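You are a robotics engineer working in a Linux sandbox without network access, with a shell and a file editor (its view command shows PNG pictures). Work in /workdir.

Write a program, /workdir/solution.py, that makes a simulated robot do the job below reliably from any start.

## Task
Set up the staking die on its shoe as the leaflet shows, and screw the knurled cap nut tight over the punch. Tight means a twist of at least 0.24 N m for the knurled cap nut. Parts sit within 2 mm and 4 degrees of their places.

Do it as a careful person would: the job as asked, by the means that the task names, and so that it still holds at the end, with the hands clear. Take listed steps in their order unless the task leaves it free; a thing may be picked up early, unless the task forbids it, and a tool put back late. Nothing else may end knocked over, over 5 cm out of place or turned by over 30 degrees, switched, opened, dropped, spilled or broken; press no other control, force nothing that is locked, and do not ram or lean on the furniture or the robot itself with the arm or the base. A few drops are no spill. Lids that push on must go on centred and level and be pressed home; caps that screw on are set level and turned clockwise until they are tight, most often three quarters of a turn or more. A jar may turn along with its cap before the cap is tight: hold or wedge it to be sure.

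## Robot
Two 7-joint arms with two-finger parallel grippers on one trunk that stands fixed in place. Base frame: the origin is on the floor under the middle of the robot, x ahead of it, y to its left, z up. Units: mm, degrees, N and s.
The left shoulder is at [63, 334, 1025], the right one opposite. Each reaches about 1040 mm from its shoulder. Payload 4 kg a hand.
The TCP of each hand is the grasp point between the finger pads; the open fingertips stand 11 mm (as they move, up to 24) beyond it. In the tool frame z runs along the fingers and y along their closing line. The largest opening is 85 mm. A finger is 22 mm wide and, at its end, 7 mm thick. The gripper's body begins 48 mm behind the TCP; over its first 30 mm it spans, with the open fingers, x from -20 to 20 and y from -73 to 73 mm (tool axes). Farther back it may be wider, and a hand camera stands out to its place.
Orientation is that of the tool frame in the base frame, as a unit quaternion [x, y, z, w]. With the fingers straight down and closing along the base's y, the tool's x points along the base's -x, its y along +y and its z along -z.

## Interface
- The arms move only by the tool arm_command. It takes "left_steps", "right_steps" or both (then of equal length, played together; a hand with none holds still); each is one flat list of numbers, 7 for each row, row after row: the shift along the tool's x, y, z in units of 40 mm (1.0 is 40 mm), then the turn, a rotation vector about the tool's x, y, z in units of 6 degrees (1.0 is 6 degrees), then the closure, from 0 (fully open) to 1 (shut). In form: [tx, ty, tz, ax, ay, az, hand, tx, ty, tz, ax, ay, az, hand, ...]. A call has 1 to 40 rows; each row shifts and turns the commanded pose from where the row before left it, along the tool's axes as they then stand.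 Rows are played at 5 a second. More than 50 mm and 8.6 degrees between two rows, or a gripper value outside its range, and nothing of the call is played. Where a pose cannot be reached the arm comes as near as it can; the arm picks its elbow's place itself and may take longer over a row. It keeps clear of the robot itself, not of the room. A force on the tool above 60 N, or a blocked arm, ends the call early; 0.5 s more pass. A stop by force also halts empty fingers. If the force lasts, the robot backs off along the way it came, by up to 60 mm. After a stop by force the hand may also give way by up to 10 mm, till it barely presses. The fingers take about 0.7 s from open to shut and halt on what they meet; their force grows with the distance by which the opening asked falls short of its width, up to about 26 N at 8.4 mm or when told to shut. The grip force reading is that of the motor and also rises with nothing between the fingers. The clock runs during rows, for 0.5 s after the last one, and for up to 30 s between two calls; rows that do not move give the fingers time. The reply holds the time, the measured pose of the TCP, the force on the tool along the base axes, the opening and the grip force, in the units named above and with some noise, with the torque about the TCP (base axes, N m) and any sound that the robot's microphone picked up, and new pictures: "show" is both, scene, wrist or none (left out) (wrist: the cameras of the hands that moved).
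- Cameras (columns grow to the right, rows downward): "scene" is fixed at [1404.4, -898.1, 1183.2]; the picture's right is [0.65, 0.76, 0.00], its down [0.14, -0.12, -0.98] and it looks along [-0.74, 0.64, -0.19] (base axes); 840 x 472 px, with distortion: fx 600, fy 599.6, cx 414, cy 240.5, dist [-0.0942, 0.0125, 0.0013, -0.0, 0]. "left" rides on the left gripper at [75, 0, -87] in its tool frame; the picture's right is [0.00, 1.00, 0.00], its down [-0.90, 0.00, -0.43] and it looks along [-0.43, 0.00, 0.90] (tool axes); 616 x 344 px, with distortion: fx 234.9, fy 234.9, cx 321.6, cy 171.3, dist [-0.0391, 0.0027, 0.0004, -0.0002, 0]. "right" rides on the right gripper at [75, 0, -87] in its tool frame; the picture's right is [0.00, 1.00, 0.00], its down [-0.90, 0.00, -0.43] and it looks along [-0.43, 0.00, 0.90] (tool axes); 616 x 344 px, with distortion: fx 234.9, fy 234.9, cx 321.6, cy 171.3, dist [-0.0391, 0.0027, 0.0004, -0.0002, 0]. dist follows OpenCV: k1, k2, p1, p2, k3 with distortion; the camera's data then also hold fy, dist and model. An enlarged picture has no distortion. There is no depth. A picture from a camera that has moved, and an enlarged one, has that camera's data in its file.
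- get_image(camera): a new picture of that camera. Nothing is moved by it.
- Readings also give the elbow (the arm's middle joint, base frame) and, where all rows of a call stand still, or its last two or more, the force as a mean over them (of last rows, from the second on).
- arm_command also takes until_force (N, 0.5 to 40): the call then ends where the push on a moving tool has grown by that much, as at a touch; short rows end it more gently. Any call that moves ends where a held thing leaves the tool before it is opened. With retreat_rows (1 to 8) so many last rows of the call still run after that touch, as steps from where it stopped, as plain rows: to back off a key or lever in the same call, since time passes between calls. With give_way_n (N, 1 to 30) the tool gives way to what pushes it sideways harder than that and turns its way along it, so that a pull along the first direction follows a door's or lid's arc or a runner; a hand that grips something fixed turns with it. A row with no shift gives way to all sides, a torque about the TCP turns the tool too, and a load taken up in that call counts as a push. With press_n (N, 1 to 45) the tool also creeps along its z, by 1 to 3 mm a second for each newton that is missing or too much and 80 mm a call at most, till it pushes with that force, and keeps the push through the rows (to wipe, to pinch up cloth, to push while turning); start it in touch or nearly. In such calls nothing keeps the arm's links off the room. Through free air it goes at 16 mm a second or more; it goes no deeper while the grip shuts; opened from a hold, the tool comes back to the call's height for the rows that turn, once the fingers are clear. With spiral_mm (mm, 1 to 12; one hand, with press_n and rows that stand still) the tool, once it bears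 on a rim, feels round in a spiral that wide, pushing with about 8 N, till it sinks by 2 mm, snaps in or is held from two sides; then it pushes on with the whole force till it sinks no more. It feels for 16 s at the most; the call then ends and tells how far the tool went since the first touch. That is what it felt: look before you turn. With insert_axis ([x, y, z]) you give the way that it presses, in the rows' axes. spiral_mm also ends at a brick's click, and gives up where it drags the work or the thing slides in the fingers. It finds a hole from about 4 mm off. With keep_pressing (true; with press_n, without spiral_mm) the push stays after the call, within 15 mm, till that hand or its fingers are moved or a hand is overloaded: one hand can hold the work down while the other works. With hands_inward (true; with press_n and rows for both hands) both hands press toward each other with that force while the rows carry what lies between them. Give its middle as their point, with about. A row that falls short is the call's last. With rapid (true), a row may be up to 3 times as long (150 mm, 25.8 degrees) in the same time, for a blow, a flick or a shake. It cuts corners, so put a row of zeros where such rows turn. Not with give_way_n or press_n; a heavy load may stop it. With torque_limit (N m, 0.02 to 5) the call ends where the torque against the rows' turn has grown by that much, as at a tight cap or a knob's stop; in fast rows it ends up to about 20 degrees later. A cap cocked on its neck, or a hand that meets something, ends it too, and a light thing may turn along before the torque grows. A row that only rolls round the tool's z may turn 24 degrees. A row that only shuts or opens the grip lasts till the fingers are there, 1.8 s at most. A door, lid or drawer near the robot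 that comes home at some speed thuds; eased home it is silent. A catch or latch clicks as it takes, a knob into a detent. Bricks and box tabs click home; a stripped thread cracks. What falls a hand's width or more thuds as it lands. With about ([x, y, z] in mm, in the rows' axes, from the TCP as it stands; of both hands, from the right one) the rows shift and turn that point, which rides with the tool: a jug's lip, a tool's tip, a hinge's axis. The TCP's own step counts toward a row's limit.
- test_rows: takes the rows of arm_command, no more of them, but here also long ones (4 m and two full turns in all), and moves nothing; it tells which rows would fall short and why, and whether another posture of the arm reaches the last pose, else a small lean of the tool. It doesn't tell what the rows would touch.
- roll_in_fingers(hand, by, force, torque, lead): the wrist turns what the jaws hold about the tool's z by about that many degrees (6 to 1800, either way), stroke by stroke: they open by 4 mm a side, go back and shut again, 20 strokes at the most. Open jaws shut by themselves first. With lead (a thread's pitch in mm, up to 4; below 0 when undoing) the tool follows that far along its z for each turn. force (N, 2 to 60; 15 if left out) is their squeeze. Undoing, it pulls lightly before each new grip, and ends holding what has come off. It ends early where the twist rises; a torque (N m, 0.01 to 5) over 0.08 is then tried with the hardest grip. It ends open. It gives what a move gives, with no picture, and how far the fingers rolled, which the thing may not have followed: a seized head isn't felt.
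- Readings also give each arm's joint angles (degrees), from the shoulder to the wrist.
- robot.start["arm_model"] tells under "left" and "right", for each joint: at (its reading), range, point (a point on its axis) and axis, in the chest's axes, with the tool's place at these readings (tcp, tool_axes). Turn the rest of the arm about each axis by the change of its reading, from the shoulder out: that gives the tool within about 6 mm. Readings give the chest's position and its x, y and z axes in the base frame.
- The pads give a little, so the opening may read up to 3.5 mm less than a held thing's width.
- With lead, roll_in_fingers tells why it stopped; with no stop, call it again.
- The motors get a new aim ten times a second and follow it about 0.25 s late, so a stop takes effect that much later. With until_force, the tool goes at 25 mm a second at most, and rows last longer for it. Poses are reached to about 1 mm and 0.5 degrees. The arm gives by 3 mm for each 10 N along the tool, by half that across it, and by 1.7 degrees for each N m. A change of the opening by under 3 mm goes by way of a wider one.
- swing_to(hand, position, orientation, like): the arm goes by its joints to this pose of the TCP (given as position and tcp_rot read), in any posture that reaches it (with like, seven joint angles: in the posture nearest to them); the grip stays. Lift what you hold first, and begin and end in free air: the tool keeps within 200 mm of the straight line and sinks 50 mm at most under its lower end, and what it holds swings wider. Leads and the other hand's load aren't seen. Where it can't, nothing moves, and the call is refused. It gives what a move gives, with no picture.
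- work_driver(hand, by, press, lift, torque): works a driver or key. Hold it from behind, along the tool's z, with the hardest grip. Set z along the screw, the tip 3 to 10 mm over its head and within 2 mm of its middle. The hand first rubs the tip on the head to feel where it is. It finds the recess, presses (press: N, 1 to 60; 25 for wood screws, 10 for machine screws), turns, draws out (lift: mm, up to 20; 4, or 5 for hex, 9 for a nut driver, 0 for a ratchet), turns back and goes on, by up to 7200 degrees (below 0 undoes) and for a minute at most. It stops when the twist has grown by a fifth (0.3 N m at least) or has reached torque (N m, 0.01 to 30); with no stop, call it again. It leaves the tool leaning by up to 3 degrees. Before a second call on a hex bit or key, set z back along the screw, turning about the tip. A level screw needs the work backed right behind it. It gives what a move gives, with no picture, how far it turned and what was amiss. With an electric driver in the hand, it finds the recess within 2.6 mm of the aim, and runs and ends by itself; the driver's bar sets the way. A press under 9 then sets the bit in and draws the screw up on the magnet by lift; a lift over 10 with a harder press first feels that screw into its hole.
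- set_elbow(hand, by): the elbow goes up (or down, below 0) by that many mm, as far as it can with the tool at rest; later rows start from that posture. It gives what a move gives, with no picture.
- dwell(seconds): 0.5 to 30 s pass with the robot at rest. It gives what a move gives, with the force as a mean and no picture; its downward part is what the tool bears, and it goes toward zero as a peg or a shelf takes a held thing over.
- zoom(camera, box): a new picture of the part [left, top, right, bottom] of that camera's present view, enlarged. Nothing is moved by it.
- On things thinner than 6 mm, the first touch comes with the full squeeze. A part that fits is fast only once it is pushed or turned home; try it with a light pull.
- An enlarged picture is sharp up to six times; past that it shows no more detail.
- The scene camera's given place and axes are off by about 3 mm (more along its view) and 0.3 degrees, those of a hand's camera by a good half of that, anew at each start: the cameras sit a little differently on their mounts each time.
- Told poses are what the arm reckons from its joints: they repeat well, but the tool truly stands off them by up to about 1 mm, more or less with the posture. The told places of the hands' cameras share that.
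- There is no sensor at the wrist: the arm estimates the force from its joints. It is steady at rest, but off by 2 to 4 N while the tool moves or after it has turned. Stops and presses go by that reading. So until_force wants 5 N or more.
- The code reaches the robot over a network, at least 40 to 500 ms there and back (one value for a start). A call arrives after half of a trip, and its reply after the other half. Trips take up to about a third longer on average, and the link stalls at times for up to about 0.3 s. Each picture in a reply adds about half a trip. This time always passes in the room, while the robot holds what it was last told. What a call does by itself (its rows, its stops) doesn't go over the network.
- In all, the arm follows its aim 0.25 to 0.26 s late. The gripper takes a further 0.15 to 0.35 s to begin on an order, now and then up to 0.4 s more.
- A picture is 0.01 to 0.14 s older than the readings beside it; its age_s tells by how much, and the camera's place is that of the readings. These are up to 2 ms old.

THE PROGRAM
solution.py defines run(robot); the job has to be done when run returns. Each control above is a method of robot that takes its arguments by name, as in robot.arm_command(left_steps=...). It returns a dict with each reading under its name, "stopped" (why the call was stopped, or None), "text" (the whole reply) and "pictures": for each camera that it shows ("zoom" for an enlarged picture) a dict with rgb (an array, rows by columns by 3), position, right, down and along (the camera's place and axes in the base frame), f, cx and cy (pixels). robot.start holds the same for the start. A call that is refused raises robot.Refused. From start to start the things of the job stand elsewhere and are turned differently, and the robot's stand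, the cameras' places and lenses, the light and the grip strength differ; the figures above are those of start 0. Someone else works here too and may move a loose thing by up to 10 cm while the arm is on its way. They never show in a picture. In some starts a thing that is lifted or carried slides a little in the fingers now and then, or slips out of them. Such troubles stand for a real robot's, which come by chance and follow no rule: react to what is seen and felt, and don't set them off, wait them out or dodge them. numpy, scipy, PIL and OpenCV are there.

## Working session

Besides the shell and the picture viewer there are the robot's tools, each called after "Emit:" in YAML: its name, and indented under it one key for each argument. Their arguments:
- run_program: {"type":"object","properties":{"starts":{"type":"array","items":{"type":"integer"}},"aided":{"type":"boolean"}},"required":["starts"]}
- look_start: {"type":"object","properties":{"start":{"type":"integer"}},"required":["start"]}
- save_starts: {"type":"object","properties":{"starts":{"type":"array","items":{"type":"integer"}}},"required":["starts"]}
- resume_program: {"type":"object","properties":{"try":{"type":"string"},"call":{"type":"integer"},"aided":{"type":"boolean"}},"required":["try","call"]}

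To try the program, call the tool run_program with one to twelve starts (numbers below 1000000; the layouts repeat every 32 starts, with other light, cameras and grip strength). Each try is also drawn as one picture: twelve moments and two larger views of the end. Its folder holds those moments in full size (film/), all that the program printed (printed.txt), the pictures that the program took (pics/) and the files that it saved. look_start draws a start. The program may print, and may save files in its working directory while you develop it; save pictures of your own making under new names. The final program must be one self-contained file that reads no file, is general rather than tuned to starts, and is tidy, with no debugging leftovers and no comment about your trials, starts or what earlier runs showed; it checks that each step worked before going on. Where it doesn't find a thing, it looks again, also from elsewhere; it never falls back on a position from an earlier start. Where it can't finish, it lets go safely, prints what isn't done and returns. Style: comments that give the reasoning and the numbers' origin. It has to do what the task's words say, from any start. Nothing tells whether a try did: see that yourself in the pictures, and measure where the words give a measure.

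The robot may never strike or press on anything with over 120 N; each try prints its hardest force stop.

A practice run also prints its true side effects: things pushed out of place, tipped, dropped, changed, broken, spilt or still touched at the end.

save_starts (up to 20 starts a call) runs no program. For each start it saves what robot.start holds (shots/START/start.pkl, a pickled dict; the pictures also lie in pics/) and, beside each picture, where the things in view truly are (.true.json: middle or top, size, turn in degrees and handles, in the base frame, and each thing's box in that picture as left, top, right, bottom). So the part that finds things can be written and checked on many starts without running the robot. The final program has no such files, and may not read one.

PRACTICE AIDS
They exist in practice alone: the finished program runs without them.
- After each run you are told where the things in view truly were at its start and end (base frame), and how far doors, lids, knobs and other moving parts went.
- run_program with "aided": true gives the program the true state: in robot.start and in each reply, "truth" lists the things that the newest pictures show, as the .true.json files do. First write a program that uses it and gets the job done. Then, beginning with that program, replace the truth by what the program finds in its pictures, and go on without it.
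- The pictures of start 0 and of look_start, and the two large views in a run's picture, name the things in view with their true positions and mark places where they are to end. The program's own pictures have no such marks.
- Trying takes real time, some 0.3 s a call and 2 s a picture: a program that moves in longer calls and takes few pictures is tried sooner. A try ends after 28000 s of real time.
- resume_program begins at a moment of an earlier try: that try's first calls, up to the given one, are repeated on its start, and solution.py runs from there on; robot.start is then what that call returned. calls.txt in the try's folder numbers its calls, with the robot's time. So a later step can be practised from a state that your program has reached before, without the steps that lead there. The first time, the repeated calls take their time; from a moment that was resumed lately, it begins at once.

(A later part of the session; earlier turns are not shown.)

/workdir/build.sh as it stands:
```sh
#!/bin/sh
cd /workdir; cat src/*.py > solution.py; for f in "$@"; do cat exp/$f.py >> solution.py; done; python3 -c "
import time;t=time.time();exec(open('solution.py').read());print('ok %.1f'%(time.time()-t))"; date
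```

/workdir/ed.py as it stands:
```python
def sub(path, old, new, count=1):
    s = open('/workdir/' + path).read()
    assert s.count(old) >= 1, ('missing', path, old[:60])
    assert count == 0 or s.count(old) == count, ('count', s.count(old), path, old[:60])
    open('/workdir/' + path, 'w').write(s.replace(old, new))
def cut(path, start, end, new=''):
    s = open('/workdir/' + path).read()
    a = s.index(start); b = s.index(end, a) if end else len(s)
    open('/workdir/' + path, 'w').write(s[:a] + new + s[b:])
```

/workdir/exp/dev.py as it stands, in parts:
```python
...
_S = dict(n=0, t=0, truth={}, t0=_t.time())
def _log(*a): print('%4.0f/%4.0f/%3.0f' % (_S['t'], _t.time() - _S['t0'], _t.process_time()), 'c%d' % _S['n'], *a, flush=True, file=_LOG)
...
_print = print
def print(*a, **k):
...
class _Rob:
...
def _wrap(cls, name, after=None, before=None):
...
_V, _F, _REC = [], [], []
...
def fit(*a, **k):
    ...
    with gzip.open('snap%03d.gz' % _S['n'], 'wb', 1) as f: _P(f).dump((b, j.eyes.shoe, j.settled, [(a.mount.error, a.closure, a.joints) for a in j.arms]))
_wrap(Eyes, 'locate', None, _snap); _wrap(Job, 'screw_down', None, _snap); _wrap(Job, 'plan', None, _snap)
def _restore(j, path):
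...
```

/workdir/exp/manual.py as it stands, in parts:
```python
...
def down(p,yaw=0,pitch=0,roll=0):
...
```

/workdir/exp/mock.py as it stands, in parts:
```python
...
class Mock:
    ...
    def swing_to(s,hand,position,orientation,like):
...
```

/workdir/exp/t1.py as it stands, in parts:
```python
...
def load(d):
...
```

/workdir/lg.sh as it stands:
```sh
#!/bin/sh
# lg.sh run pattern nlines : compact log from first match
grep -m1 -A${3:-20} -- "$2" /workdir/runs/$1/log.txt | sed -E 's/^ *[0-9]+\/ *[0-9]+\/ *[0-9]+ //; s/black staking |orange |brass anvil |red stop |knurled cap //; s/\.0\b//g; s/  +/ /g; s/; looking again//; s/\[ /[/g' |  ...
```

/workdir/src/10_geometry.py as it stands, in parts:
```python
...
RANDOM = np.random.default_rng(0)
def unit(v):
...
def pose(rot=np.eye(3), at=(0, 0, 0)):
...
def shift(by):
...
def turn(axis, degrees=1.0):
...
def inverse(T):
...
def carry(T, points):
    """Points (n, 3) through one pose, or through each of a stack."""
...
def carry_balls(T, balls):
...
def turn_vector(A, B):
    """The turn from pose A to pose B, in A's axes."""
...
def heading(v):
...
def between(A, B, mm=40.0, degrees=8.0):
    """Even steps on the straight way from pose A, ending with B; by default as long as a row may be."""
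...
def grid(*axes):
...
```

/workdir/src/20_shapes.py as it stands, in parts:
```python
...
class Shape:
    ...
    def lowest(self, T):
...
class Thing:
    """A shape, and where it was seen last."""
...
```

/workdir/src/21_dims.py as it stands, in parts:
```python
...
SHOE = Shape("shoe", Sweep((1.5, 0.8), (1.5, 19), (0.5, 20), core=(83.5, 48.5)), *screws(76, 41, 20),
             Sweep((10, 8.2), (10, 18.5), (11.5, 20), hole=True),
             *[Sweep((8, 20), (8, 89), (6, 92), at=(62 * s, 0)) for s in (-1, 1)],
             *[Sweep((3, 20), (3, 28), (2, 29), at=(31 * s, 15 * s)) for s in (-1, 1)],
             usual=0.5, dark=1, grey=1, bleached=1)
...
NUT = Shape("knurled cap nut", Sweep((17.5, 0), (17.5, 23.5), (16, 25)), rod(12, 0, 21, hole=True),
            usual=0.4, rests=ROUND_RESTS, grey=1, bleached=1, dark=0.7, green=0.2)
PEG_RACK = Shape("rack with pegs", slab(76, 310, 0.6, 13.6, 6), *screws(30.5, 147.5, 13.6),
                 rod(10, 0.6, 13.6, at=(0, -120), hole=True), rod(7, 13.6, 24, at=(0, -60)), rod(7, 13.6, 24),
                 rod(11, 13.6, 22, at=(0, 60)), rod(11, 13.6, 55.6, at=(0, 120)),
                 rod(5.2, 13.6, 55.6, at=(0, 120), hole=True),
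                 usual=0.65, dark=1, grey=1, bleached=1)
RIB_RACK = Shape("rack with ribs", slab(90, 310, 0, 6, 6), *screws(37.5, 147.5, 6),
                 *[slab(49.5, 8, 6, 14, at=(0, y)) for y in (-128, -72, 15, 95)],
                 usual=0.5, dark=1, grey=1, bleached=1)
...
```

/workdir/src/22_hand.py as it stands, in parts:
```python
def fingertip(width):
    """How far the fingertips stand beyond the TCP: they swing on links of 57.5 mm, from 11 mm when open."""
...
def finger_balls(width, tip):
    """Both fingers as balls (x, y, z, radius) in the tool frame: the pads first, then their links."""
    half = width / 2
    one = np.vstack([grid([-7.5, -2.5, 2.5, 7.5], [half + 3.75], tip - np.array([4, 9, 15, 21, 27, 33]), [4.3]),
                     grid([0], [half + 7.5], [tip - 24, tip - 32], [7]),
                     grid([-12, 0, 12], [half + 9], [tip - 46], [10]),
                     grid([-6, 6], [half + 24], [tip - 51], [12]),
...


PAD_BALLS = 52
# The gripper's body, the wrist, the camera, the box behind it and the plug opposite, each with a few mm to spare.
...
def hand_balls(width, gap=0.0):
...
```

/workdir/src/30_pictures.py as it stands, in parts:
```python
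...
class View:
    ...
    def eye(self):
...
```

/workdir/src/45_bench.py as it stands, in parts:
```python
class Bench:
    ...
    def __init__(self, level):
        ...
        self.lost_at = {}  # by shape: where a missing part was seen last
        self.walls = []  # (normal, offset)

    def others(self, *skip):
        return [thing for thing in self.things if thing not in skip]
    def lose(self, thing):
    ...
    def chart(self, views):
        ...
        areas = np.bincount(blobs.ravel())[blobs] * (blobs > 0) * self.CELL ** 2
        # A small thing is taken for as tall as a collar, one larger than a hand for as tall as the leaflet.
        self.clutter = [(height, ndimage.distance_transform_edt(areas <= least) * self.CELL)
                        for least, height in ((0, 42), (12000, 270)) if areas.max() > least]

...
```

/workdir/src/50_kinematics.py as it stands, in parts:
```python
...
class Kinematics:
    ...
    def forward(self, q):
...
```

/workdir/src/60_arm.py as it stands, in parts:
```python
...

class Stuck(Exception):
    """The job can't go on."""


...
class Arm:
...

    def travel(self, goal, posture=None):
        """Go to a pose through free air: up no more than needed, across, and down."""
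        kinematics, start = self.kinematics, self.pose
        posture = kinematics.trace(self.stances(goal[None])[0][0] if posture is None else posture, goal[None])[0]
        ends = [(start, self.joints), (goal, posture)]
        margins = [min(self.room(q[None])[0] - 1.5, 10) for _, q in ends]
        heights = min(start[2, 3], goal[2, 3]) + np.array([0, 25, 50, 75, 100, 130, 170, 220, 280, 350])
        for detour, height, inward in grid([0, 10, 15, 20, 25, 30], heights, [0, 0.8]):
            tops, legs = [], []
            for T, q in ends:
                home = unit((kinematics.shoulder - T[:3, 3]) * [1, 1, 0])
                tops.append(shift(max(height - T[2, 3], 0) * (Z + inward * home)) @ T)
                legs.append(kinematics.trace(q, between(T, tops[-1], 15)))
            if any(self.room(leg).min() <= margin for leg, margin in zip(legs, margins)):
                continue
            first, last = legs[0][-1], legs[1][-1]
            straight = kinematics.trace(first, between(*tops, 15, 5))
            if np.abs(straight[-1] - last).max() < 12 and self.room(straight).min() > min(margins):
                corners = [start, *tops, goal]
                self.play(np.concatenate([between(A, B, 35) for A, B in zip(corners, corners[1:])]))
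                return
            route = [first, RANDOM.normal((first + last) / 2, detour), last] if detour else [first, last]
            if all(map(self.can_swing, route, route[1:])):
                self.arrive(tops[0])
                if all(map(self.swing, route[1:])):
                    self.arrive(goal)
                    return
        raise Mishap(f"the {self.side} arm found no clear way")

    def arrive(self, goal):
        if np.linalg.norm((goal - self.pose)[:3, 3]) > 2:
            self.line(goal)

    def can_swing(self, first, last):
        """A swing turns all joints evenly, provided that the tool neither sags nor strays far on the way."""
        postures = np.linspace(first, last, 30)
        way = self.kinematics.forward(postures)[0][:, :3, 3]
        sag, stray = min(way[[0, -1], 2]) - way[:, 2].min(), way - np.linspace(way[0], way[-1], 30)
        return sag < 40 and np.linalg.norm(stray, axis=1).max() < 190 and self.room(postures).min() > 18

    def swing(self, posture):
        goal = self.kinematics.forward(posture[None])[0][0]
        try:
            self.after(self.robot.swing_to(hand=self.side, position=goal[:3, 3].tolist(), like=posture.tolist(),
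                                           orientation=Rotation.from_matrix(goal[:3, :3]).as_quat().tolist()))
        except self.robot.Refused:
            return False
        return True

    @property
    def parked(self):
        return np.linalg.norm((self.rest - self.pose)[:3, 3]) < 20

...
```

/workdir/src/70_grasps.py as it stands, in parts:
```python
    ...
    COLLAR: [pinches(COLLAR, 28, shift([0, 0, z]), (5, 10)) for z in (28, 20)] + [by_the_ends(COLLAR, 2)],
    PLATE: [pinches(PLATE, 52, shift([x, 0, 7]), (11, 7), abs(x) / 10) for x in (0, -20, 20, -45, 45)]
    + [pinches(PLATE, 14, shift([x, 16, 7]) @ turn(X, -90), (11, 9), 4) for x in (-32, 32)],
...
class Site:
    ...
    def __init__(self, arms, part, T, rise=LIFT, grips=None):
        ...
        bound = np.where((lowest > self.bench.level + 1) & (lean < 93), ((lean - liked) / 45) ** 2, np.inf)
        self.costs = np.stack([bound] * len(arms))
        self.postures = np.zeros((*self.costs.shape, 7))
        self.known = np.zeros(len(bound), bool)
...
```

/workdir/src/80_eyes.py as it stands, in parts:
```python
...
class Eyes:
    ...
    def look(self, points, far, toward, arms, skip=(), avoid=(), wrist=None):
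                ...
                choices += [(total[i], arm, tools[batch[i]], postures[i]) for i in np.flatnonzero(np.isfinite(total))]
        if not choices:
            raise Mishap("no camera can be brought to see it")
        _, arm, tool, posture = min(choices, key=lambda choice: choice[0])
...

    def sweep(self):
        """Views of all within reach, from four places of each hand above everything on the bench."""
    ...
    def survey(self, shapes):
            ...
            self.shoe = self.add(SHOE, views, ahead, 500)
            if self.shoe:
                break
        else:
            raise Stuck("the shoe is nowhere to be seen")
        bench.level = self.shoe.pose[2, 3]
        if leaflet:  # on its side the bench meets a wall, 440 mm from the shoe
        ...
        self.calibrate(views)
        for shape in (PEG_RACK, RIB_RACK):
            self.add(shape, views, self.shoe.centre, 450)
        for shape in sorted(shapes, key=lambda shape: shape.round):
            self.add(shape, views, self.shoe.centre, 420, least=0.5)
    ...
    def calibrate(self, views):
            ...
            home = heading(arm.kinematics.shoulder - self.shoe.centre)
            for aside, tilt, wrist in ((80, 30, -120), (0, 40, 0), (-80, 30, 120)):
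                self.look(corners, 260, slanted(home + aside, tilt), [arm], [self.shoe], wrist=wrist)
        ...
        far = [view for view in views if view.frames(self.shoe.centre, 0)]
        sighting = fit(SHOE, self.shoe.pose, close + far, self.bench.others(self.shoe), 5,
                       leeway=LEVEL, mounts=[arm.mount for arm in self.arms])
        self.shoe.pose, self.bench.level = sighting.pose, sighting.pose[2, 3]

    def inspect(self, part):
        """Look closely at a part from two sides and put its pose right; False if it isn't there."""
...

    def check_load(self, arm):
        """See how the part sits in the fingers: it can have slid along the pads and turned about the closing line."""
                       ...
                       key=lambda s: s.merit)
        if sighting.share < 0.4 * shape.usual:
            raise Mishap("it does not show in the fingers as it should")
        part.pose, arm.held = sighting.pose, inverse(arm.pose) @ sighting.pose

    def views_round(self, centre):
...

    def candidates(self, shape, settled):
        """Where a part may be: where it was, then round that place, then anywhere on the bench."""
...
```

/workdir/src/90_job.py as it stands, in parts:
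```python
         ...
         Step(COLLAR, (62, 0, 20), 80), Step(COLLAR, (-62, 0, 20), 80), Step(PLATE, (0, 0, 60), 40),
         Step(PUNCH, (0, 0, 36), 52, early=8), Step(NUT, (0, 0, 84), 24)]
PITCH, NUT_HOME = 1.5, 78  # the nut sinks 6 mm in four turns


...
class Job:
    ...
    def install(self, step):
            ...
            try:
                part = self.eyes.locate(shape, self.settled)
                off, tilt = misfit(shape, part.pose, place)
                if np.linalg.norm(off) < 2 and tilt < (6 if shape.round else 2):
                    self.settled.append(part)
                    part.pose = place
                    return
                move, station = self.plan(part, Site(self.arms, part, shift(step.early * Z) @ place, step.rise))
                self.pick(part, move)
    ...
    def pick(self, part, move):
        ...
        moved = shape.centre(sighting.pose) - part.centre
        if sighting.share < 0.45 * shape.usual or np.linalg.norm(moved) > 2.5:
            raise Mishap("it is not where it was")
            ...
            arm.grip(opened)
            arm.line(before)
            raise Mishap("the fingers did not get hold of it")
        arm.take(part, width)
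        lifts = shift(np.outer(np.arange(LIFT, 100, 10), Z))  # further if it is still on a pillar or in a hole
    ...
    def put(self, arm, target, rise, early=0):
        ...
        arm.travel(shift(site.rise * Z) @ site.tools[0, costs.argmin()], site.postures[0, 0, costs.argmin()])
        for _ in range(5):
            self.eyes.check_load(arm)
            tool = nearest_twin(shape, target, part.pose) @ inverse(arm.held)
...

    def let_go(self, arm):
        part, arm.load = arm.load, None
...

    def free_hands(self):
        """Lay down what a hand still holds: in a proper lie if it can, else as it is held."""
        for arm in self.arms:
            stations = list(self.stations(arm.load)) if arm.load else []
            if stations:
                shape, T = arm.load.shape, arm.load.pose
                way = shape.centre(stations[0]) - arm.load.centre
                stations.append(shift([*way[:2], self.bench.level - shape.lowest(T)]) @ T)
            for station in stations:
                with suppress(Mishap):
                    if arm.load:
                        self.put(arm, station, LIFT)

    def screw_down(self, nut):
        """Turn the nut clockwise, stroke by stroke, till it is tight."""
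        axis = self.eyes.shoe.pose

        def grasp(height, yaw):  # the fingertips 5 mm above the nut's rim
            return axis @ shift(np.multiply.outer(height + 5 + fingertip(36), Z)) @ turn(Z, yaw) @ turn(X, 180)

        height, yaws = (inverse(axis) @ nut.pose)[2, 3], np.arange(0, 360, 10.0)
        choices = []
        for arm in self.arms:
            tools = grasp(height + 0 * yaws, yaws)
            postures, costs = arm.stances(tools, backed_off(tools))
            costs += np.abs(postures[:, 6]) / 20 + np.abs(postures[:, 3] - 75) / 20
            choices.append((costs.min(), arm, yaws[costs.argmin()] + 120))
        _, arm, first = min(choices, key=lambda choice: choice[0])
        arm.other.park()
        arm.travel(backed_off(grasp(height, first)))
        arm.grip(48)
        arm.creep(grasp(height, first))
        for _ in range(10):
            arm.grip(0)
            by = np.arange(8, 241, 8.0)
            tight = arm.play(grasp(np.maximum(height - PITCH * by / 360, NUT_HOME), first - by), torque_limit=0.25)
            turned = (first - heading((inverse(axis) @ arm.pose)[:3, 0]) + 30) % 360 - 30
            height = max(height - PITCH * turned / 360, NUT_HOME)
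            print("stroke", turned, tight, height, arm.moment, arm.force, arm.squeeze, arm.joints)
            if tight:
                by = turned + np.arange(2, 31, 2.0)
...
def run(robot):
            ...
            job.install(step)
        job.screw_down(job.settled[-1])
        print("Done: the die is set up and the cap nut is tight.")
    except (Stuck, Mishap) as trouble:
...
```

```bash
cd /workdir && for s in 354 368; do ./lg.sh 021_start$s calibrated 0 250; grep "inspect" runs/021_start$s/log.txt | sed -E 's/^ *[0-9]+\/ *[0-9]+\/ *[0-9]+ //; s/black staking |orange |brass anvil |red stop |knurled cap //; s/\.0\b//g; s/  +/ /g' | tail -9 | cut -c1-150; done; cat exp/st.py; tail -2 runs/024_start356/calls.txt; head -3 runs/024_start356/calls.txt; cat runs/024_start356/printed.txt | head -20
```

```text
c43 calibrated [614.1 56.1 740.1] -179.85 0.59/8185 [(array([0.4, 0.9, -0.3]), array([0. , 2.3, -2.2])), (array([0.3, -0.7, 0.8]), array([-2.5, -0.5, -0.3]))]
c289 inspect punch True [678.7 216.9 794.4] y-6 t178.1 0.26/44 0.19/25 0.19/23 0.19/20 [([615, 55, 807], 0)]
c301 inspect punch True [697. 220.8 757.5] y6 t98.1 0.34/56 0.33/55 0.33/54 0.30/52 [([615, 55, 807], 0)]
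c307 inspect punch True [698.2 218.1 755.2] y4 t90.2 0.38/75 0.32/58 0.33/56 0.36/53 [([615, 55, 807], 0)]
c313 inspect punch True [697.3 218.2 755.8] y4 t86.9 0.37/72 0.35/60 0.25/39 0.09/-12 [([615, 55, 807], 0)]
c319 inspect punch True [701.1 219.3 780.7] y-179 t125 0.30/81 0.29/74 0.30/73 0.28/54 [([615, 55, 807], 0)]
c333 inspect punch True [724.3 219.3 758.2] y5 t90.6 0.29/55 0.28/54 0.28/51 0.33/50 [([615, 55, 807], 0)]
c339 inspect punch True [700.5 217.1 756.1] y4 t91.2 0.34/67 0.33/65 0.25/62 0.30/57 [([615, 55, 807], 0)]
c345 inspect punch True [701. 217.5 757.5] y-178 t88 0.35/77 0.35/74 0.31/67 0.28/63 [([615, 55, 807], 0)]
c351 inspect punch True [702.2 218.2 757.5] y-179 t88.7 0.37/74 0.32/71 0.34/69 0.31/66 [([615, 55, 807], 0)]
c39 calibrated [514.4 105. 738.5] 0.09 0.52/6340 [(array([-0.4, -1.7, -0.3]), array([-0.1, 0.6, -1.7])), (array([1.9, 1.1, 3.4]), array([-2.9, 1.9, 1.1]))]
c199 inspect collar True [576.1 104.6 781. ] y2 t0.1 0.69/394 0.70/394 0.69/392 0.67/376 [([577, 105, 780], 0), ([605, -16, 754], 90)]
c219 inspect collar True [576.8 104.7 781.3] y15 t179.9 0.65/370 0.64/363 0.64/361 0.63/357 [([577, 105, 780], 0), ([605, -16, 754], 90)]
c238 inspect collar True [576.4 104.6 781.2] y31 t179.9 0.65/369 0.65/368 0.64/363 0.64/361 [([577, 105, 780], 0), ([605, -16, 754], 90)]
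c257 inspect collar True [577.1 104.7 781.4] y-162 t0.1 0.62/345 0.62/345 0.62/344 0.62/344 [([577, 105, 780], 0), ([605, -16, 754], 90)]
c276 inspect collar True [576.8 105.2 781.4] y-158 t0.1 0.67/387 0.67/387 0.67/387 0.67/385 [([577, 106, 780], 0), ([605, -16, 754], 90)]
c295 inspect collar True [576.6 105.2 781.5] y-172 t0.1 0.67/385 0.67/385 0.66/384 0.66/383 [([577, 106, 780], 0), ([605, -16, 754], 90)]
c314 inspect collar True [576.8 104.6 781. ] y33 t0.1 0.69/391 0.67/384 0.67/381 0.67/380 [([577, 105, 780], 0), ([605, -16, 754], 90)]
c333 inspect collar True [576.6 104.6 781.4] y146 t0.1 0.67/382 0.67/382 0.67/382 0.67/382 [([577, 105, 780], 0), ([605, -16, 754], 90)]
c354 inspect collar True [577.2 104.9 781.7] y-8 t0.1 0.62/345 0.62/344 0.62/344 0.62/344 [([577, 105, 780], 0), ([605, -16, 754], 90)]
import re,glob,sys,collections,numpy as np
D=collections.defaultdict(list);E=collections.defaultdict(list);L=collections.defaultdict(list)
for pat in sys.argv[1:]:
 for f in sorted(glob.glob('/workdir/runs/%s*/log.txt'%pat)):
  name=None
  for l in open(f):
    m=re.search(r'c(\d+) inspect (.*?) (True|False) \[(.*?)\] y\S+ t(\S+) ([\d.]+)/(-?\d+).*?(\[\(.*|\[\])$',l)
    if m:
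        name=m[2];p=np.array(m[4].split(),float);tr=eval(m[8])
        e=min([np.linalg.norm(p-t[0]) for t in tr],default=-1);D[name].append((e,float(m[6]),int(m[7]),m[3],f.split('start')[1][:-8],m[1]))
    m=re.search(r'load shift \[(.*?)\] turn \[.*?\] \[(.*?)\] y\S+ t(\S+) ([\d.]+)/(-?\d+).*?(\[\(.*|\[\])$',l)
    if m and eval(m[6]):
        p=np.array(m[2].split(),float);e=min([p-t[0] for t in eval(m[6])],key=np.linalg.norm);E[name].append([*e,float(m[4]),*map(float,m[1].split())])
    m=re.search(r'last look ([\d.]+)',l)
    if m:L[name].append(float(m[1]))
np.set_printoptions(precision=2,suppress=True)
for n,v in D.items():
    g=np.array([x[:3] for x in v if 0<=x[0]<5]);print(n,len(g),'err',np.quantile(g[:,0],[.5,1]),'share',np.quantile(g[:,1],[0,.05,.5]),'merit',np.quantile(g[:,2],[0,.05,.5]).round())
    print('   bad',sorted([x[1:] for x in v if x[0]>=5],reverse=True)[:4])
    e=np.array(E[n]);print('   load err mean',e[:,:3].mean(0),'sd',e[:,:3].std(0),'share',np.quantile(e[:,3],[0,.5]),'shift',np.median(e[:,4:],0),'last',np.quantile(L[n],[0,.5]))
215 449.8 s swing_to
216 454.8 s swing_to
1 9.9 s swing_to
2 10.0 s zoom
3 10.1 s zoom
```

```bash
cd /workdir && python3 - <<'EOF'
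from ed import *
# finger model
sub('src/22_hand.py','''                     grid([0], [half + 7.5], [tip - 24, tip - 32], [7]),
''','''                     grid([-4, 4], [half + 10], [tip - 9, tip - 17], [4.3]),
                     grid([0], [half + 7.5], [tip - 24, tip - 32], [7]),
''')
sub('src/22_hand.py','PAD_BALLS = 52','PAD_BALLS = 60')
sub('src/22_hand.py','the pads first, then their links','the pads and their ribs first, then their links')
sub('src/70_grasps.py','for x in (0, -20, 20, -45, 45)]','for x in (0, -20, 20, -35, 35, -50, 50)]')
# travel
cut('src/60_arm.py','    def travel(self, goal','    def arrive(','''    def travel(self, goal, posture=None):
        """Go to a pose through free air: up no more than needed, across, and down."""
        posture = self.kinematics.trace(self.stances(goal[None])[0][0] if posture is None else posture, goal[None])[0]
        for refusals in range(5):
            corners, route = self.route(goal, posture, [0, 10, 15, 20, 25, 30][min(refusals, 2):])
            if not route:
                self.play(np.concatenate([between(A, B, 35) for A, B in zip(corners, corners[1:])]))
                return
            self.arrive(corners[1])
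            if all(map(self.swing, route)):
                self.arrive(goal)
                return
        raise Mishap(f"the {self.side} arm can't swing there")

    def route(self, goal, posture, detours):
        """The corners of a clear way, and the postures to swing through if rows can't go straight across.

        A detour is a random posture in between, off the direct way by about so many degrees in each joint.
        """
        kinematics, start = self.kinematics, self.pose
        ends = [(start, self.joints), (goal, posture)]
        margins = [min(self.room(q[None])[0] - 1.5, 10) for _, q in ends]
        heights = min(start[2, 3], goal[2, 3]) + np.array([0, 25, 50, 75, 100, 130, 170, 220, 280, 350])
        for detour, height, inward in grid(detours, heights, [0, 0.8]):
            tops, legs = [], []
            for T, q in ends:
                home = unit((kinematics.shoulder - T[:3, 3]) * [1, 1, 0])
                tops.append(shift(max(height - T[2, 3], 0) * (Z + inward * home)) @ T)
                legs.append(kinematics.trace(q, between(T, tops[-1], 15)))
            if any(self.room(leg).min() <= margin for leg, margin in zip(legs, margins)):
                continue
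            first, last = legs[0][-1], legs[1][-1]
            straight = kinematics.trace(first, between(*tops, 15, 5))
            if np.abs(straight[-1] - last).max() < 12 and self.room(straight).min() > min(margins):
                return [start, *tops, goal], []
            route = [first, RANDOM.normal((first + last) / 2, detour), last] if detour else [first, last]
            if all(map(self.can_swing, route, route[1:])):
                return [start, *tops, goal], route[1:]
        raise Mishap(f"the {self.side} arm found no clear way")

''')
cut('src/60_arm.py','    def swing(self','    @property\n    def parked','''    def swing(self, posture):
        """Go to a posture by the joints; if that is refused, in shorter swings along the same way."""
        goal = self.kinematics.forward(posture[None])[0][0]
        try:
            self.after(self.robot.swing_to(hand=self.side, position=goal[:3, 3].tolist(), like=posture.tolist(),
                                           orientation=Rotation.from_matrix(goal[:3, :3]).as_quat().tolist()))
        except self.robot.Refused:
            way = posture - self.joints
            return np.abs(way).max() > 30 and self.swing(posture - way / 2) and self.swing(posture)
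        return True

''')
EOF
cat > exp/q.py <<'EOF'

def run(robot):
    R=_Rob(robot);j=Job(R);j.bench.level=745;j.bench.walls=[]
    a=min(j.arms,key=lambda a:a.width);a.closure=1;K=a.kinematics;_print(a.side,a.joints,a.pose[:3,3],a.pose[:3,2],a.pose[:3,0])
    a.line(shift(50*Z)@a.pose);q0=a.joints.copy();_print(q0)
    def tr(tag,q):
        n=_S['n'];c=a.can_swing(a.joints,q);ok=a.swing(q);_print(tag,ok,c,q,_S['n']-n,a.joints)
        n=_S['n'];_print('   back',a.swing(q0),_S['n']-n)
    for yaw in range(0,360,60):
        g=shift([564,35,900])@turn(Z,yaw)@turn(X,180);q,c=a.stances(g[None])
        if np.isfinite(c[0]):tr(yaw,K.trace(q[0],g[None])[0])
EOF
./build.sh dev q; diff runs/024_start356/calls.txt runs/021_start356/calls.txt | head -3; cat runs/024_start356/log.txt | cut -c1-200 | head -20
```

```text
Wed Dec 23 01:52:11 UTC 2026
208,216c208,377
< 208 420.4 s arm_command
< 209 421.2 s swing_to
   0/ 258/  0 c0 >> right [ 15.2  67.5  -0.5  65.3 -84.5  74.3 -49.1] [618.2 133.4 896.6] [-0.1  1.  -0.2] [ 0.  -0.2 -1. ]
 420/ 258/  0 c1 >> [ 15.8  62.6   0.6  66.1 -84.2  75.3 -53.3]
 421/ 259/  0 c2 >> tiny True True [ 17.8  62.6   0.6  66.1 -84.2  75.3 -53.3] sag 0 wrist 0 1.0
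 422/ 259/  0 c3 >>    back True
 427/ 262/  0 c4 >> 0 True True [ 35.8  49.6  -0.   56.6  -0.   73.8 -35.8] sag 29 wrist 0 1.0
 432/ 265/  0 c5 >>    back True
 432/ 266/  0 c6 REFUSED swing_to it found no way there; nothing [array([ 16.4,  62.5,   1.7,  66.2, -85. ,  75.8, -53.5])] [35.8 49.6 -0.  56.6 -0.  73.8 24.2] [564.  35. 900.]
 432/ 266/  0 c6 >> 60 False True [35.8 49.6 -0.  56.6 -0.  73.8 24.2] sag 29 wrist 0 85.0
 432/ 266/  0 c7 REFUSED swing_to it found no way there; nothing [array([ 16.4,  62.5,   1.7,  66.2, -85. ,  75.8, -53.5])] [35.8 49.6 -0.  56.6 -0.  73.8 84.2] [564.  35. 900.]
 432/ 266/  0 c7 >> 120 False True [35.8 49.6 -0.  56.6 -0.  73.8 84.2] sag 29 wrist 0 138.0
 432/ 266/  1 c8 REFUSED swing_to it found no way there; nothing [array([ 16.4,  62.5,   1.7,  66.2, -85. ,  75.8, -53.5])] [ 35.8  49.6  -0.   56.6   0.   73.8 144.2] [564.  35. 900.]
 432/ 266/  1 c8 >> 180 False True [ 35.8  49.6  -0.   56.6   0.   73.8 144.2] sag 29 wrist 0 198.0
 438/ 271/  1 c9 >> 240 True True [  45.2   50.4   22.5   57.3  -17.7   75.3 -145.8] sag 33 wrist 0 0.0
 445/ 276/  1 c10 >>    back True
 450/ 282/  1 c11 >> 300 True True [ 35.8  49.6  -0.   56.6   0.   73.8 -95.8] sag 29 wrist 0 1.0
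 455/ 288/  1 c12 >>    back True
```

Emit:
resume_program:
  try: "021_start356"
  call: 207

```text
start 356: the program ran to its end; ended at 511 s after 25 calls; force stops 0; side effects: die punch is still touched; picture: runs/029_start356/film.png
truly, at the start (base frame, mm): brass anvil bush middle [680.0, -10.0, 752.0], turned -138.0 degrees; orange nest plate middle [389.0, 57.0, 752.0], turned -78.0 degrees; punch plate middle [532.0, 261.0, 758.0], turned -26.0 degrees; black staking punch middle [566.0, 57.0, 747.0], turned -131.0 degrees; red stop collar middle [655.0, 55.0, 760.0], turned -100.0 degrees; red stop collar middle [857.0, 72.0, 760.0], turned 27.0 degrees; knurled cap nut middle [808.0, -64.0, 758.0], turned 1.0 degrees; leaflet middle [605.0, 436.0, 873.0], turned 2.0 degrees
truly, at the end (base frame, mm): brass anvil bush middle [615.0, 155.0, 760.0], turned -109.0 degrees; orange nest plate middle [615.0, 155.0, 768.0], turned 0.0 degrees; punch plate middle [615.0, 155.0, 814.0], turned 0.0 degrees; black staking punch middle [615.0, 153.0, 915.0], turned -174.0 degrees; red stop collar middle [677.0, 155.0, 780.0], turned -93.0 degrees; red stop collar middle [553.0, 155.0, 780.0], turned 69.0 degrees; knurled cap nut middle [808.0, -64.0, 758.0], turned 1.0 degrees; leaflet middle [605.0, 436.0, 873.0], turned 2.0 degrees; scorched impeller middle [978.0, 85.0, 756.0], turned 0.0 degrees
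right [ 15.2  67.5  -0.5  65.3 -84.5  74.3 -49.1] [618.2 133.4 896.6] [-0.1  1.  -0.2] [ 0.  -0.2 -1. ]
[ 15.9  62.6   0.9  66.2 -84.4  75.4 -53.3]
0 True True [ 35.8  49.6  -0.   56.6  -0.   73.8 -35.8] 1 [ 36.1  49.4   0.4  56.9  -0.3  73.5 -35.5]
   back True 1
60 True True [35.8 49.6 -0.  56.6 -0.  73.8 24.2] 3 [36.3 49.4  0.8 57.  -0.4 73.4 24.5]
   back True 3
120 True True [35.8 49.6 -0.  56.6 -0.  73.8 84.2] 3 [35.4 49.5 -0.8 56.8  0.5 73.7 83.9]
   back True 3
180 True True [ 35.8  49.6  -0.   56.6   0.   73.8 144.2] 3 [ 34.4  49.6  -3.3  56.8   2.6  73.5 142.7]
   back True 3
240 True True [  45.2   50.4   22.5   57.3  -17.7   75.3 -145.8] 1 [  45.8   50.4   23.6   57.6  -18.4   75.1 -145.2]
   back True 1
300 True True [ 35.8  49.6  -0.   56.6   0.   73.8 -95.8] 1 [ 36.4  49.6   1.2  56.6  -0.8  73.8 -95.4]
   back True 1
```

```bash
cd /workdir && for d in runs/021_*; do ./lg.sh $(basename $d) calibrated 0 250 | sed 's/array//g'; done; cat exp/mock.py | head -60
```

```text
c40 calibrated [514.9 154.3 739.1] 0.02 0.55/6928 [(([0.1, 0. , 4.6]), ([-1.4, -0.5, -1.3])), (([0.3, -0.9, 0.6]), ([-1.2, 0.2, 0.5]))]
c43 calibrated [614.1 56.1 740.1] -179.85 0.59/8185 [(([0.4, 0.9, -0.3]), ([0. , 2.3, -2.2])), (([0.3, -0.7, 0.8]), ([-2.5, -0.5, -0.3]))]
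c39 calibrated [563.9 155.9 740.2] -179.87 0.58/7452 [(([1.6, 0.5, 3.5]), ([-1.6, 0.1, 0.7])), (([0.1, 1. , 3.4]), ([-0.1, 1.2, 1.8]))]
c39 calibrated [615.2 155.4 738.5] 0.03 0.64/9315 [(([-0.5, 0. , -2.5]), ([-0.7, -1. , 1.8])), (([-1.3, -0.4, -3. ]), ([0.2, -0.2, -2. ]))]
c39 calibrated [564.8 54.4 739.4] 0.01 0.56/7192 [(([0.5, -1.1, 1.5]), ([0.7, 0.9, -0.2])), (([-1.3, -1. , 2.1]), ([-0.7, -0.9, 0.8]))]
c41 calibrated [580.9 -6.3 740.4] -44.92 0.56/8047 [(([0.8, 0.7, -0.6]), ([-0.8, 1.9, -1.3])), (([0.9, 0.5, 0.4]), ([-3.9, 1.3, -0. ]))]
c42 calibrated [565.1 55.5 739.7] -0.13 0.57/7437 [(([0.6, -0.1, -0.1]), ([0.2, 0.1, 0.9])), (([-0.3, -0.3, 1.9]), ([1.1, 0.1, 0.8]))]
c39 calibrated [614.8 155.4 738.9] -0.03 0.58/8246 [(([0.2, 1.6, 1.1]), ([0.2, -1.8, 1.5])), (([0.3, -1.9, -0.8]), ([-0.8, -1.9, 0.7]))]
c39 calibrated [514.4 105. 738.5] 0.09 0.52/6340 [(([-0.4, -1.7, -0.3]), ([-0.1, 0.6, -1.7])), (([1.9, 1.1, 3.4]), ([-2.9, 1.9, 1.1]))]
c39 calibrated [515. 104.5 739.3] 179.94 0.59/7590 [(([-0.3, -0.4, 1.2]), ([-0.3, -1.2, 0.1])), (([0.2, -0.9, 1.6]), ([0.2, -0.6, 0.2]))]
c41 calibrated [580. -6.1 739.8] -45.03 0.59/8558 [(([0.3, 0.5, 0.3]), ([-1.4, -0.6, -0.5])), (([1. , 1.2, -2. ]), ([-1.7, 1. , -0.6]))]
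c39 calibrated [515.1 55.4 739.7] 0.11 0.57/7290 [(([0.3, -0.1, 0.2]), ([-0.4, -1.3, 0.9])), (([0.4, -0.3, 0.2]), ([-0.2, 0.9, -1.6]))]
exec(open('/workdir/exp/lib.py').read())
class Mock:
    class Refused(Exception):pass
    def __init__(s,i):
        s.start=pickle.load(open(f'/workdir/shots/{i}/start.pkl','rb'));s.st=dict(s.start);s.st['stopped']=None
        s.K={h:Kinematics(s.start,h) for h in('left','right')};s.log=[];s.t=0
    def set(s,h,q):
        T=s.K[h].forward(q[None])[0][0];s.st[h+'_joint angles']=q;s.st[h+'_position']=T[:3,3];s.st[h+'_tcp_rot']=Rotation.from_matrix(T[:3,:3]).as_quat();return dict(s.st)
    def swing_to(s,hand,position,orientation,like):
        s.log.append(hand[0]+'S');s.t+=2+np.abs(np.array(like)-s.st[hand+'_joint angles']).max()/17;return s.set(hand,np.array(like))
    def arm_command(s,**k):
        h='left' if 'left_steps' in k else 'right';q=np.array(s.st[h+'_joint angles']);T=s.K[h].forward(q[None])[0][0];s.log.append(h[0]+'r');s.t+=.5
        for r in np.reshape(k[h+'_steps'],(-1,7)):
            T=T@shift(r[:3]*40)@turn(r[3:6]*6);q=s.K[h].follow(q[None],T[None])[0];assert q[0]<900;s.t+=.2
        return s.set(h,q)
```

```bash
cd /workdir && python3 - <<'EOF'
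from ed import *
sub('src/60_arm.py','''class Stuck(Exception):''','''class NoWay(Mishap):
    """An arm can't get to a pose; another pose may do."""


class Stuck(Exception):''')
sub('src/60_arm.py','raise Mishap(f"the {self.side} arm can\'t swing there")','raise NoWay(f"the {self.side} arm can\'t swing there")')
sub('src/60_arm.py','raise Mishap(f"the {self.side} arm found no clear way")','raise NoWay(f"the {self.side} arm found no clear way")')
sub('src/45_bench.py','''        self.walls = []  # (normal, offset)
''','''        self.walls = []  # (normal, offset)
        self.missed = []  # tool poses at which the fingers failed to get hold
''')
sub('src/45_bench.py','''one larger than a hand for as tall as the leaflet''','''one larger than a rack for as tall as the leaflet''')
sub('src/45_bench.py','(12000, 270)','(35000, 270)')
sub('src/70_grasps.py','''        self.costs = np.stack([bound] * len(arms))
''','''        for missed in self.bench.missed:
            gaps = np.linalg.norm((self.tools - missed)[..., :3, :], axis=-2)
            unlike = gaps[..., 3] / 15 + 3 * gaps[..., 2] + 3 * np.abs(self.tools[..., :3, 1] @ missed[:3, 0])
            bound += 8 * np.exp(-unlike ** 2)
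        self.costs = np.stack([bound] * len(arms))
''')
E='src/80_eyes.py'
cut(E,'        if not choices:\n','    def sweep(','''        choices.sort(key=lambda choice: choice[0])
        for _, arm, tool, posture in choices[:12:3] + choices[12:200:25]:
            with suppress(NoWay):
                arm.other.park()
                arm.travel(tool, posture)
                if arm.width < 80:
                    arm.grip(85)
                return arm
        raise Mishap("no camera can be brought to see it")

''')
sub(E,'''            if self.shoe:
                break
        else:
            raise Stuck("the shoe is nowhere to be seen")
''','''            if leaflet and self.shoe:
                break
        if not self.shoe:
            raise Stuck("the shoe is nowhere to be seen")
''')
sub(E,'''        for shape in (PEG_RACK, RIB_RACK):
            self.add(shape, views, self.shoe.centre, 450)
''','''        for shape in (PEG_RACK, RIB_RACK):  # they flank the shoe, a hand's width from its ends
            for _ in range(3):
                if self.add(shape, views, self.shoe.centre, 220):
                    break
                views += self.sweep()
''')
sub(E,'((80, 30, -120), (0, 40, 0), (-80, 30, 120))','((80, 42, -120), (0, 42, 0), (-80, 42, 120))')
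sub(E,'self.bench.others(self.shoe), 5,\n','self.bench.others(self.shoe), 5, 0.5,\n')
cut(E,'    def inspect(self','    def check_load(','''    def drift(self, views):
        """How the shoe shows moved in these views; what is near it shows moved by as much."""
        sighting = fit(SHOE, self.shoe.pose, views, self.bench.others(self.shoe), 3, leeway=(0.2, 0.2, 0.5, 3, 3, 3),
                       size_known=0.05)
        moved = np.linalg.norm(SHOE.centre(sighting.pose) - self.shoe.centre)
        return sighting.pose @ inverse(self.shoe.pose) if sighting.merit > 120 and moved < 5 else np.eye(4)

    def inspect(self, part, strictness=1.0):
        """Look closely at a part from two sides and put its pose right; False if it isn't there."""
        shape, centre, close, wide = part.shape, part.centre, [], []
        nearest = min((arm.kinematics.shoulder - centre for arm in self.arms), key=np.linalg.norm)
        lying = shape.round and abs(part.pose[2, 2]) < 0.7  # then look at both of its ends
        across = heading(part.pose[:3, 2]) if lying else heading(nearest) + RANDOM.uniform(70, 110)
        for azimuth in (across, across + 180):
            arm = self.look(carry(part.pose, shape.balls[::6, :3]), 210, slanted(azimuth, 28), self.arms, [part],
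                            [view.eye - centre for view in close])
            close.append(arm.picture(carry(part.pose, shape.corners), 12))
            wide.append(arm.picture(centre[None], 110))
        sighting = self.bench.find(shape, close, centre, 12 + shape.size.max() / 4, [part], part.pose)
        found = sighting.share > 0.42 * strictness and sighting.merit > 100 * strictness
        if found:
            part.pose = sighting.pose
            above = shape.lowest(part.pose) - self.bench.level
            if above < 3:
                part.pose = shift(-above * Z) @ part.pose
            elif np.linalg.norm(part.centre - self.shoe.centre) < 90:
                part.pose = inverse(self.drift(wide)) @ part.pose
        else:
            self.bench.lose(part)
        self.bench.chart(wide)
        return found

''')
sub(E,'''        if sighting.share < 0.4 * shape.usual:
            raise Mishap("it does not show in the fingers as it should")
        part.pose, arm.held = sighting.pose, inverse(arm.pose) @ sighting.pose
''','''        if sighting.share > 0.75 * shape.usual:
            part.pose, arm.held = sighting.pose, inverse(arm.pose) @ sighting.pose
''')
cut(E,'    def candidates(self','','''    def candidates(self, shape, place, settled):
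        """Where a part may be: where it was, in its place if it fell there, near by, or anywhere on the bench."""
        bench = self.bench
        if shape not in bench.lost_at:
            yield from [thing for thing in bench.others(*settled) if thing.shape is shape][-1:]
        if shape in bench.lost_at:
            centre = bench.lost_at[shape]
            if np.linalg.norm((centre - shape.centre(place))[:2]) < 20:
                bench.things.append(Thing(shape, place))
                yield bench.things[-1]
            yield self.add(shape, self.views_round(centre), centre, 260, least=0.5)
        yield self.add(shape, self.sweep(), self.shoe.centre, 520, least=0.45)
        for centre in carry(self.shoe.pose, grid([0, -200, 200], [-100, 100], [0])):
            yield self.add(shape, self.views_round(centre), centre, 260, least=0.5)

    def locate(self, shape, place, settled):
        """A part of this shape that is not among the settled ones, freshly and closely seen."""
        for strictness in (1, 1, 0.7):
            for part in self.candidates(shape, place, settled):
                if part and self.inspect(part, strictness):
                    self.bench.lost_at.pop(shape, None)
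                    return part
        raise Stuck(f"the {shape.name} is nowhere to be seen")


''')
J='src/90_job.py'
sub(J,'part = self.eyes.locate(shape, self.settled)','part = self.eyes.locate(shape, place, self.settled)')
sub(J,'if np.linalg.norm(off) < 2 and tilt','if np.linalg.norm(off) < 2.2 and tilt')
sub(J,'np.linalg.norm(moved) > 2.5:','np.linalg.norm(moved) > 4:')
sub(J,'''            arm.line(before)
            raise Mishap("the fingers did not''','''            arm.line(before)
            self.bench.missed.append(tool)
            raise Mishap("the fingers did not''')
cut(J,'        for _ in range(5):\n            self.eyes.check_load','    def let_go(','''        for tried in range(5):
            above, end = self.line_up(arm, target, rise, early)
            aside = shift(0.8 * np.sqrt(tried) * slanted(137.5 * tried, 90))  # each new try a little to another side
            arm.line(aside @ above, 10)
            arm.creep(aside @ end)
            if (arm.pose - above)[2, 3] + rise < early + 4:
                self.let_go(arm)
                return
            arm.line(aside @ above, 10)
        raise Mishap("it does not slide into its place")

    def line_up(self, arm, target, rise, early):
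        """Bring the held part over the target as the hand's camera sees both; gives the tool's way down."""
        part, shape = arm.load, arm.load.shape
        for _ in range(4):
            self.eyes.check_load(arm)
            tool = nearest_twin(shape, target, part.pose) @ inverse(arm.held)
            if np.linalg.norm(shape.centre(target) - self.eyes.shoe.centre) < 80:
                tool = self.eyes.drift([arm.picture(carry(self.eyes.shoe.pose, SHOE.corners), 0)]) @ tool
            above, ends = shift(rise * Z) @ tool, shift(np.outer(np.arange(-1.5, early + 4), Z)) @ tool
            hand = np.vstack([hand_balls(arm.span), hand_balls(arm.span, LEAST_GAP)])
            ends = ends[self.bench.room(carry_balls(ends, hand), [part]) > -1]
            if not len(ends) or not arm.can_reach(above):
                raise Mishap("it has slid too far in the fingers")
            if np.abs(carry(above @ arm.held, shape.corners) - carry(part.pose, shape.corners)).max() < 4:
                break
            arm.line(above, 10)
        return above, ends[0]

''')
cut(J,'    def free_hands(self','def run(','''    def free_hands(self):
        """Open a hand that lost its part; lay down a held one, in a proper lie if it can be, else as it is held."""
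        for arm in self.arms:
            lies = list(self.stations(arm.load)) if arm.load else []
            for lie in lies[::len(lies) // 3 + 1]:
                way = arm.load.shape.centre(lie) - arm.load.centre
                lies.append(shift([*way[:2], self.bench.level - arm.load.shape.lowest(arm.load.pose)]) @ arm.load.pose)
            for lie in lies:
                with suppress(Mishap):
                    if arm.load:
                        self.put(arm, lie, LIFT)
            with suppress(Mishap):
                if arm.load:  # as a last resort, on whatever is under it
                    arm.creep(shift((self.bench.level - arm.pose[2, 3]) * Z) @ arm.pose)
                    self.let_go(arm)
            with suppress(Mishap):
                if arm.closure == 1 and not arm.load:
                    arm.grip(arm.width + 2 * LEAST_GAP)

    def tighten(self, step):
        """Screw the nut down till it is both tight and home; if it jams on the way, undo it and start it anew."""
        home = self.eyes.shoe.pose @ shift(np.subtract(step.place, THREAD * Z))
        for _ in range(4):
            nut = self.settled.pop()
            try:
                wrench = Wrench(self.arms, self.eyes.shoe.pose, nut)
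                twist = wrench.screw_on(home)
                wrench.leave()
                if not self.eyes.inspect(nut, 0.7):
                    raise Mishap("it is not on its thread")
                if twist > TIGHT and np.linalg.norm(misfit(NUT, nut.pose, home)[0]) < 2.2:
                    self.settled.append(nut)
                    return twist
                wrench = Wrench(self.arms, self.eyes.shoe.pose, nut)
                wrench.screw_off()
                self.put(wrench.arm, shift(THREAD * Z) @ home, step.rise)
            except Mishap as mishap:
                print(f"{NUT.name}: {mishap}; looking again")
                self.free_hands()
            self.install(step)
        raise Stuck("the cap nut would not tighten")


''')
EOF
```

```text
(no output)
```

```bash
cd /workdir && cat > src/85_wrench.py <<'EOF'
# ---------------------------------------------------------------------------
# Turning the nut
# ---------------------------------------------------------------------------

TIGHT = 0.24  # N m, from the task
PITCH, NUT_START, NUT_HOME = 1.5, 84, 78  # the thread, and the nut's height on the shoe before and after its four turns


class Wrench:
    """A hand that turns the nut from above, stroke by stroke; it goes to the nut as it is made."""

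    STROKE = 240  # degrees; leaves the last joint 55 to spare each way
    OPEN = 48  # 6 mm clear of the knurl on each side

    def __init__(self, arms, shoe, nut):
        self.axis, self.nut = shoe.pose, nut
        self.height = np.clip((inverse(self.axis) @ nut.pose)[2, 3], NUT_HOME, NUT_START)
        yaws, choices = np.arange(0, 360, 10.0), []
        for arm in arms:
            tools = self.grasp(self.height, yaws)
            postures, costs = arm.stances(tools, backed_off(tools))
            costs += np.abs(postures[:, 6]) / 20 + np.abs(postures[:, 3] - 75) / 20
            choices.append((costs.min(), arm, yaws[costs.argmin()]))
        _, self.arm, self.middle = min(choices, key=lambda choice: choice[0])
        self.yaw = self.middle + self.STROKE / 2
        self.arm.other.park()
        self.arm.travel(backed_off(self.grasp(self.height, self.yaw)))
        self.arm.grip(self.OPEN)
        if self.arm.creep(self.grasp(self.height, self.yaw)) > 3:
            raise Mishap("the fingers don't get round it")

    def grasp(self, height, yaw):
        """The tool's pose with the fingertips 5 mm above the rim of a nut at this height."""
        return self.axis @ shift(np.multiply.outer(height + 5 + fingertip(36), Z)) @ turn(Z, yaw) @ turn(X, 180)

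    def roll(self, by, lead=0.0):
        """Turn the hand, clockwise below zero, following a thread of this lead as far as the thread goes."""
        turns = np.linspace(0, by, int(abs(by) / 8) + 2)[1:]
        heights = np.clip(self.height + lead * turns / 360, NUT_HOME, NUT_START)
        self.arm.play(self.grasp(heights, self.yaw + turns))
        self.yaw, self.height = self.yaw + by, heights[-1]
        self.nut.pose = self.axis @ shift(self.height * Z)

    def stroke(self, by):
        self.arm.grip(self.OPEN)
        self.roll(self.middle - np.sign(by) * self.STROKE / 2 - self.yaw)
        self.arm.grip(0)
        self.roll(by, PITCH)

    def moments(self, count):
        """The torque about the nut's axis after each of so many clockwise steps of a degree."""
        readings = []
        for _ in range(count):
            self.roll(-1)
            readings.append(self.arm.moment[2])
        return readings

    def screw_on(self):
        """Run the nut down and turn on till the pads slip; gives the twist that the nut stood up to.

        The torque reading is noisy by 0.05 N m and off by up to 0.3 with the
        posture. So it is averaged over small steps, and what it reads when the
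        open hand turns on is taken off.
        """
        for _ in range(round((self.height - NUT_HOME) / PITCH * 360 / self.STROKE)):
            self.stroke(-self.STROKE)
        for tried in range(6):
            self.stroke(42 - self.STROKE)
            held = np.convolve(self.moments(30), np.ones(6) / 6, "valid").max()
            self.arm.grip(self.OPEN)
            twist = held - np.mean(self.moments(12))
            if tried and twist > 1.25 * TIGHT:  # the first such stroke may only just have reached the seat
                break
        self.leave()
        return twist

    def screw_off(self):
        """Turn the nut back till it lies loose on the thread's start again."""
        for _ in range(round((NUT_START - self.height) / PITCH * 360 / self.STROKE) + 2):
            self.stroke(self.STROKE)
        self.leave()

    def leave(self):
        self.arm.grip(self.OPEN)
        self.arm.line(backed_off(self.arm.pose), 15)


EOF
python3 - <<'EOF'
from ed import *
J='src/90_job.py'
cut(J,'    def tighten(self','def run(','''    def tighten(self, step):
        """Screw the nut down till it is both tight and home; gives the twist."""
        for _ in range(4):
            twist = 0.0
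            try:
                twist = Wrench(self.arms, self.eyes.shoe, self.settled[-1]).screw_on()
            except Mishap as mishap:
                print(f"{NUT.name}: {mishap}; looking again")
                self.free_hands()
            self.settled.pop()
            self.install(step)
            if (inverse(self.eyes.shoe.pose) @ self.settled[-1].pose)[2, 3] > NUT_HOME + 2:
                with suppress(Mishap):  # it jammed or did not take: let it find the thread's start anew
                    Wrench(self.arms, self.eyes.shoe, self.settled[-1]).screw_off()
            elif twist >= TIGHT:
                return twist
        raise Stuck("the cap nut would not tighten")


''')
sub(J,'''        job.screw_down(job.settled[-1])
        print("Done: the die is set up and the cap nut is tight.")''','''        twist = job.tighten(STEPS[-1])
        print(f"Done: the die is set up, and the cap nut is home and stands a twist of {twist:.2f} N m.")''')
sub(J,'''Step(NUT, (0, 0, 84), 24)]
PITCH, NUT_HOME = 1.5, 78  # the nut sinks 6 mm in four turns
''','''Step(NUT, (0, 0, NUT_START), 24)]
''')
sub(J,'''                off, tilt = misfit(shape, part.pose, place)
                if np.linalg.norm(off) < 2.2 and tilt < (6 if shape.round else 2):
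                    self.settled.append(part)
                    part.pose = place
''','''                off, tilt = misfit(shape, part.pose, place)
                sunk = np.clip(off[2], NUT_HOME - NUT_START, 0) * Z * (shape is NUT)
                if np.linalg.norm(off - sunk) < 2.2 and tilt < (6 if shape.round else 2):
                    self.settled.append(part)
                    part.pose = shift(sunk) @ place
''')
D='exp/dev.py'
sub(D,"_wrap(Job, 'screw_down', None, _snap)","_wrap(Job, 'tighten', None, _snap)")
sub(D,"_SH = {","""_wrap(Eyes, 'drift', lambda r, e, *a: _log('drift', SHOE.centre(r @ e.shoe.pose) - e.shoe.centre, turn_vector(np.eye(4), r), '%.2f/%.0f' % _F.pop()[1:]))
def _ny(w):
    w.arm.robot.zoom(camera=w.arm.side, box=[200, 150, 420, 344]); return [t['yaw'] for t in _S['truth'] if 'nut' in t['name']]
_wrap(Wrench, 'screw_on', lambda r, w: _log('twist %.2f' % r, w.arm.side, [(a - b + 180) % 360 - 180 for a, b in zip(_S['ny'], _ny(w))]), lambda w: _S.update(ny=_ny(w)))
_wrap(Wrench, 'moments', lambda r, w, n: _log('moments', (100 * np.reshape(r, (-1, 3)).mean(1)).round().astype(int), w.arm.squeeze))
_SH = {""")
EOF
./build.sh dev
```

```text
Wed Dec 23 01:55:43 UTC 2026
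```

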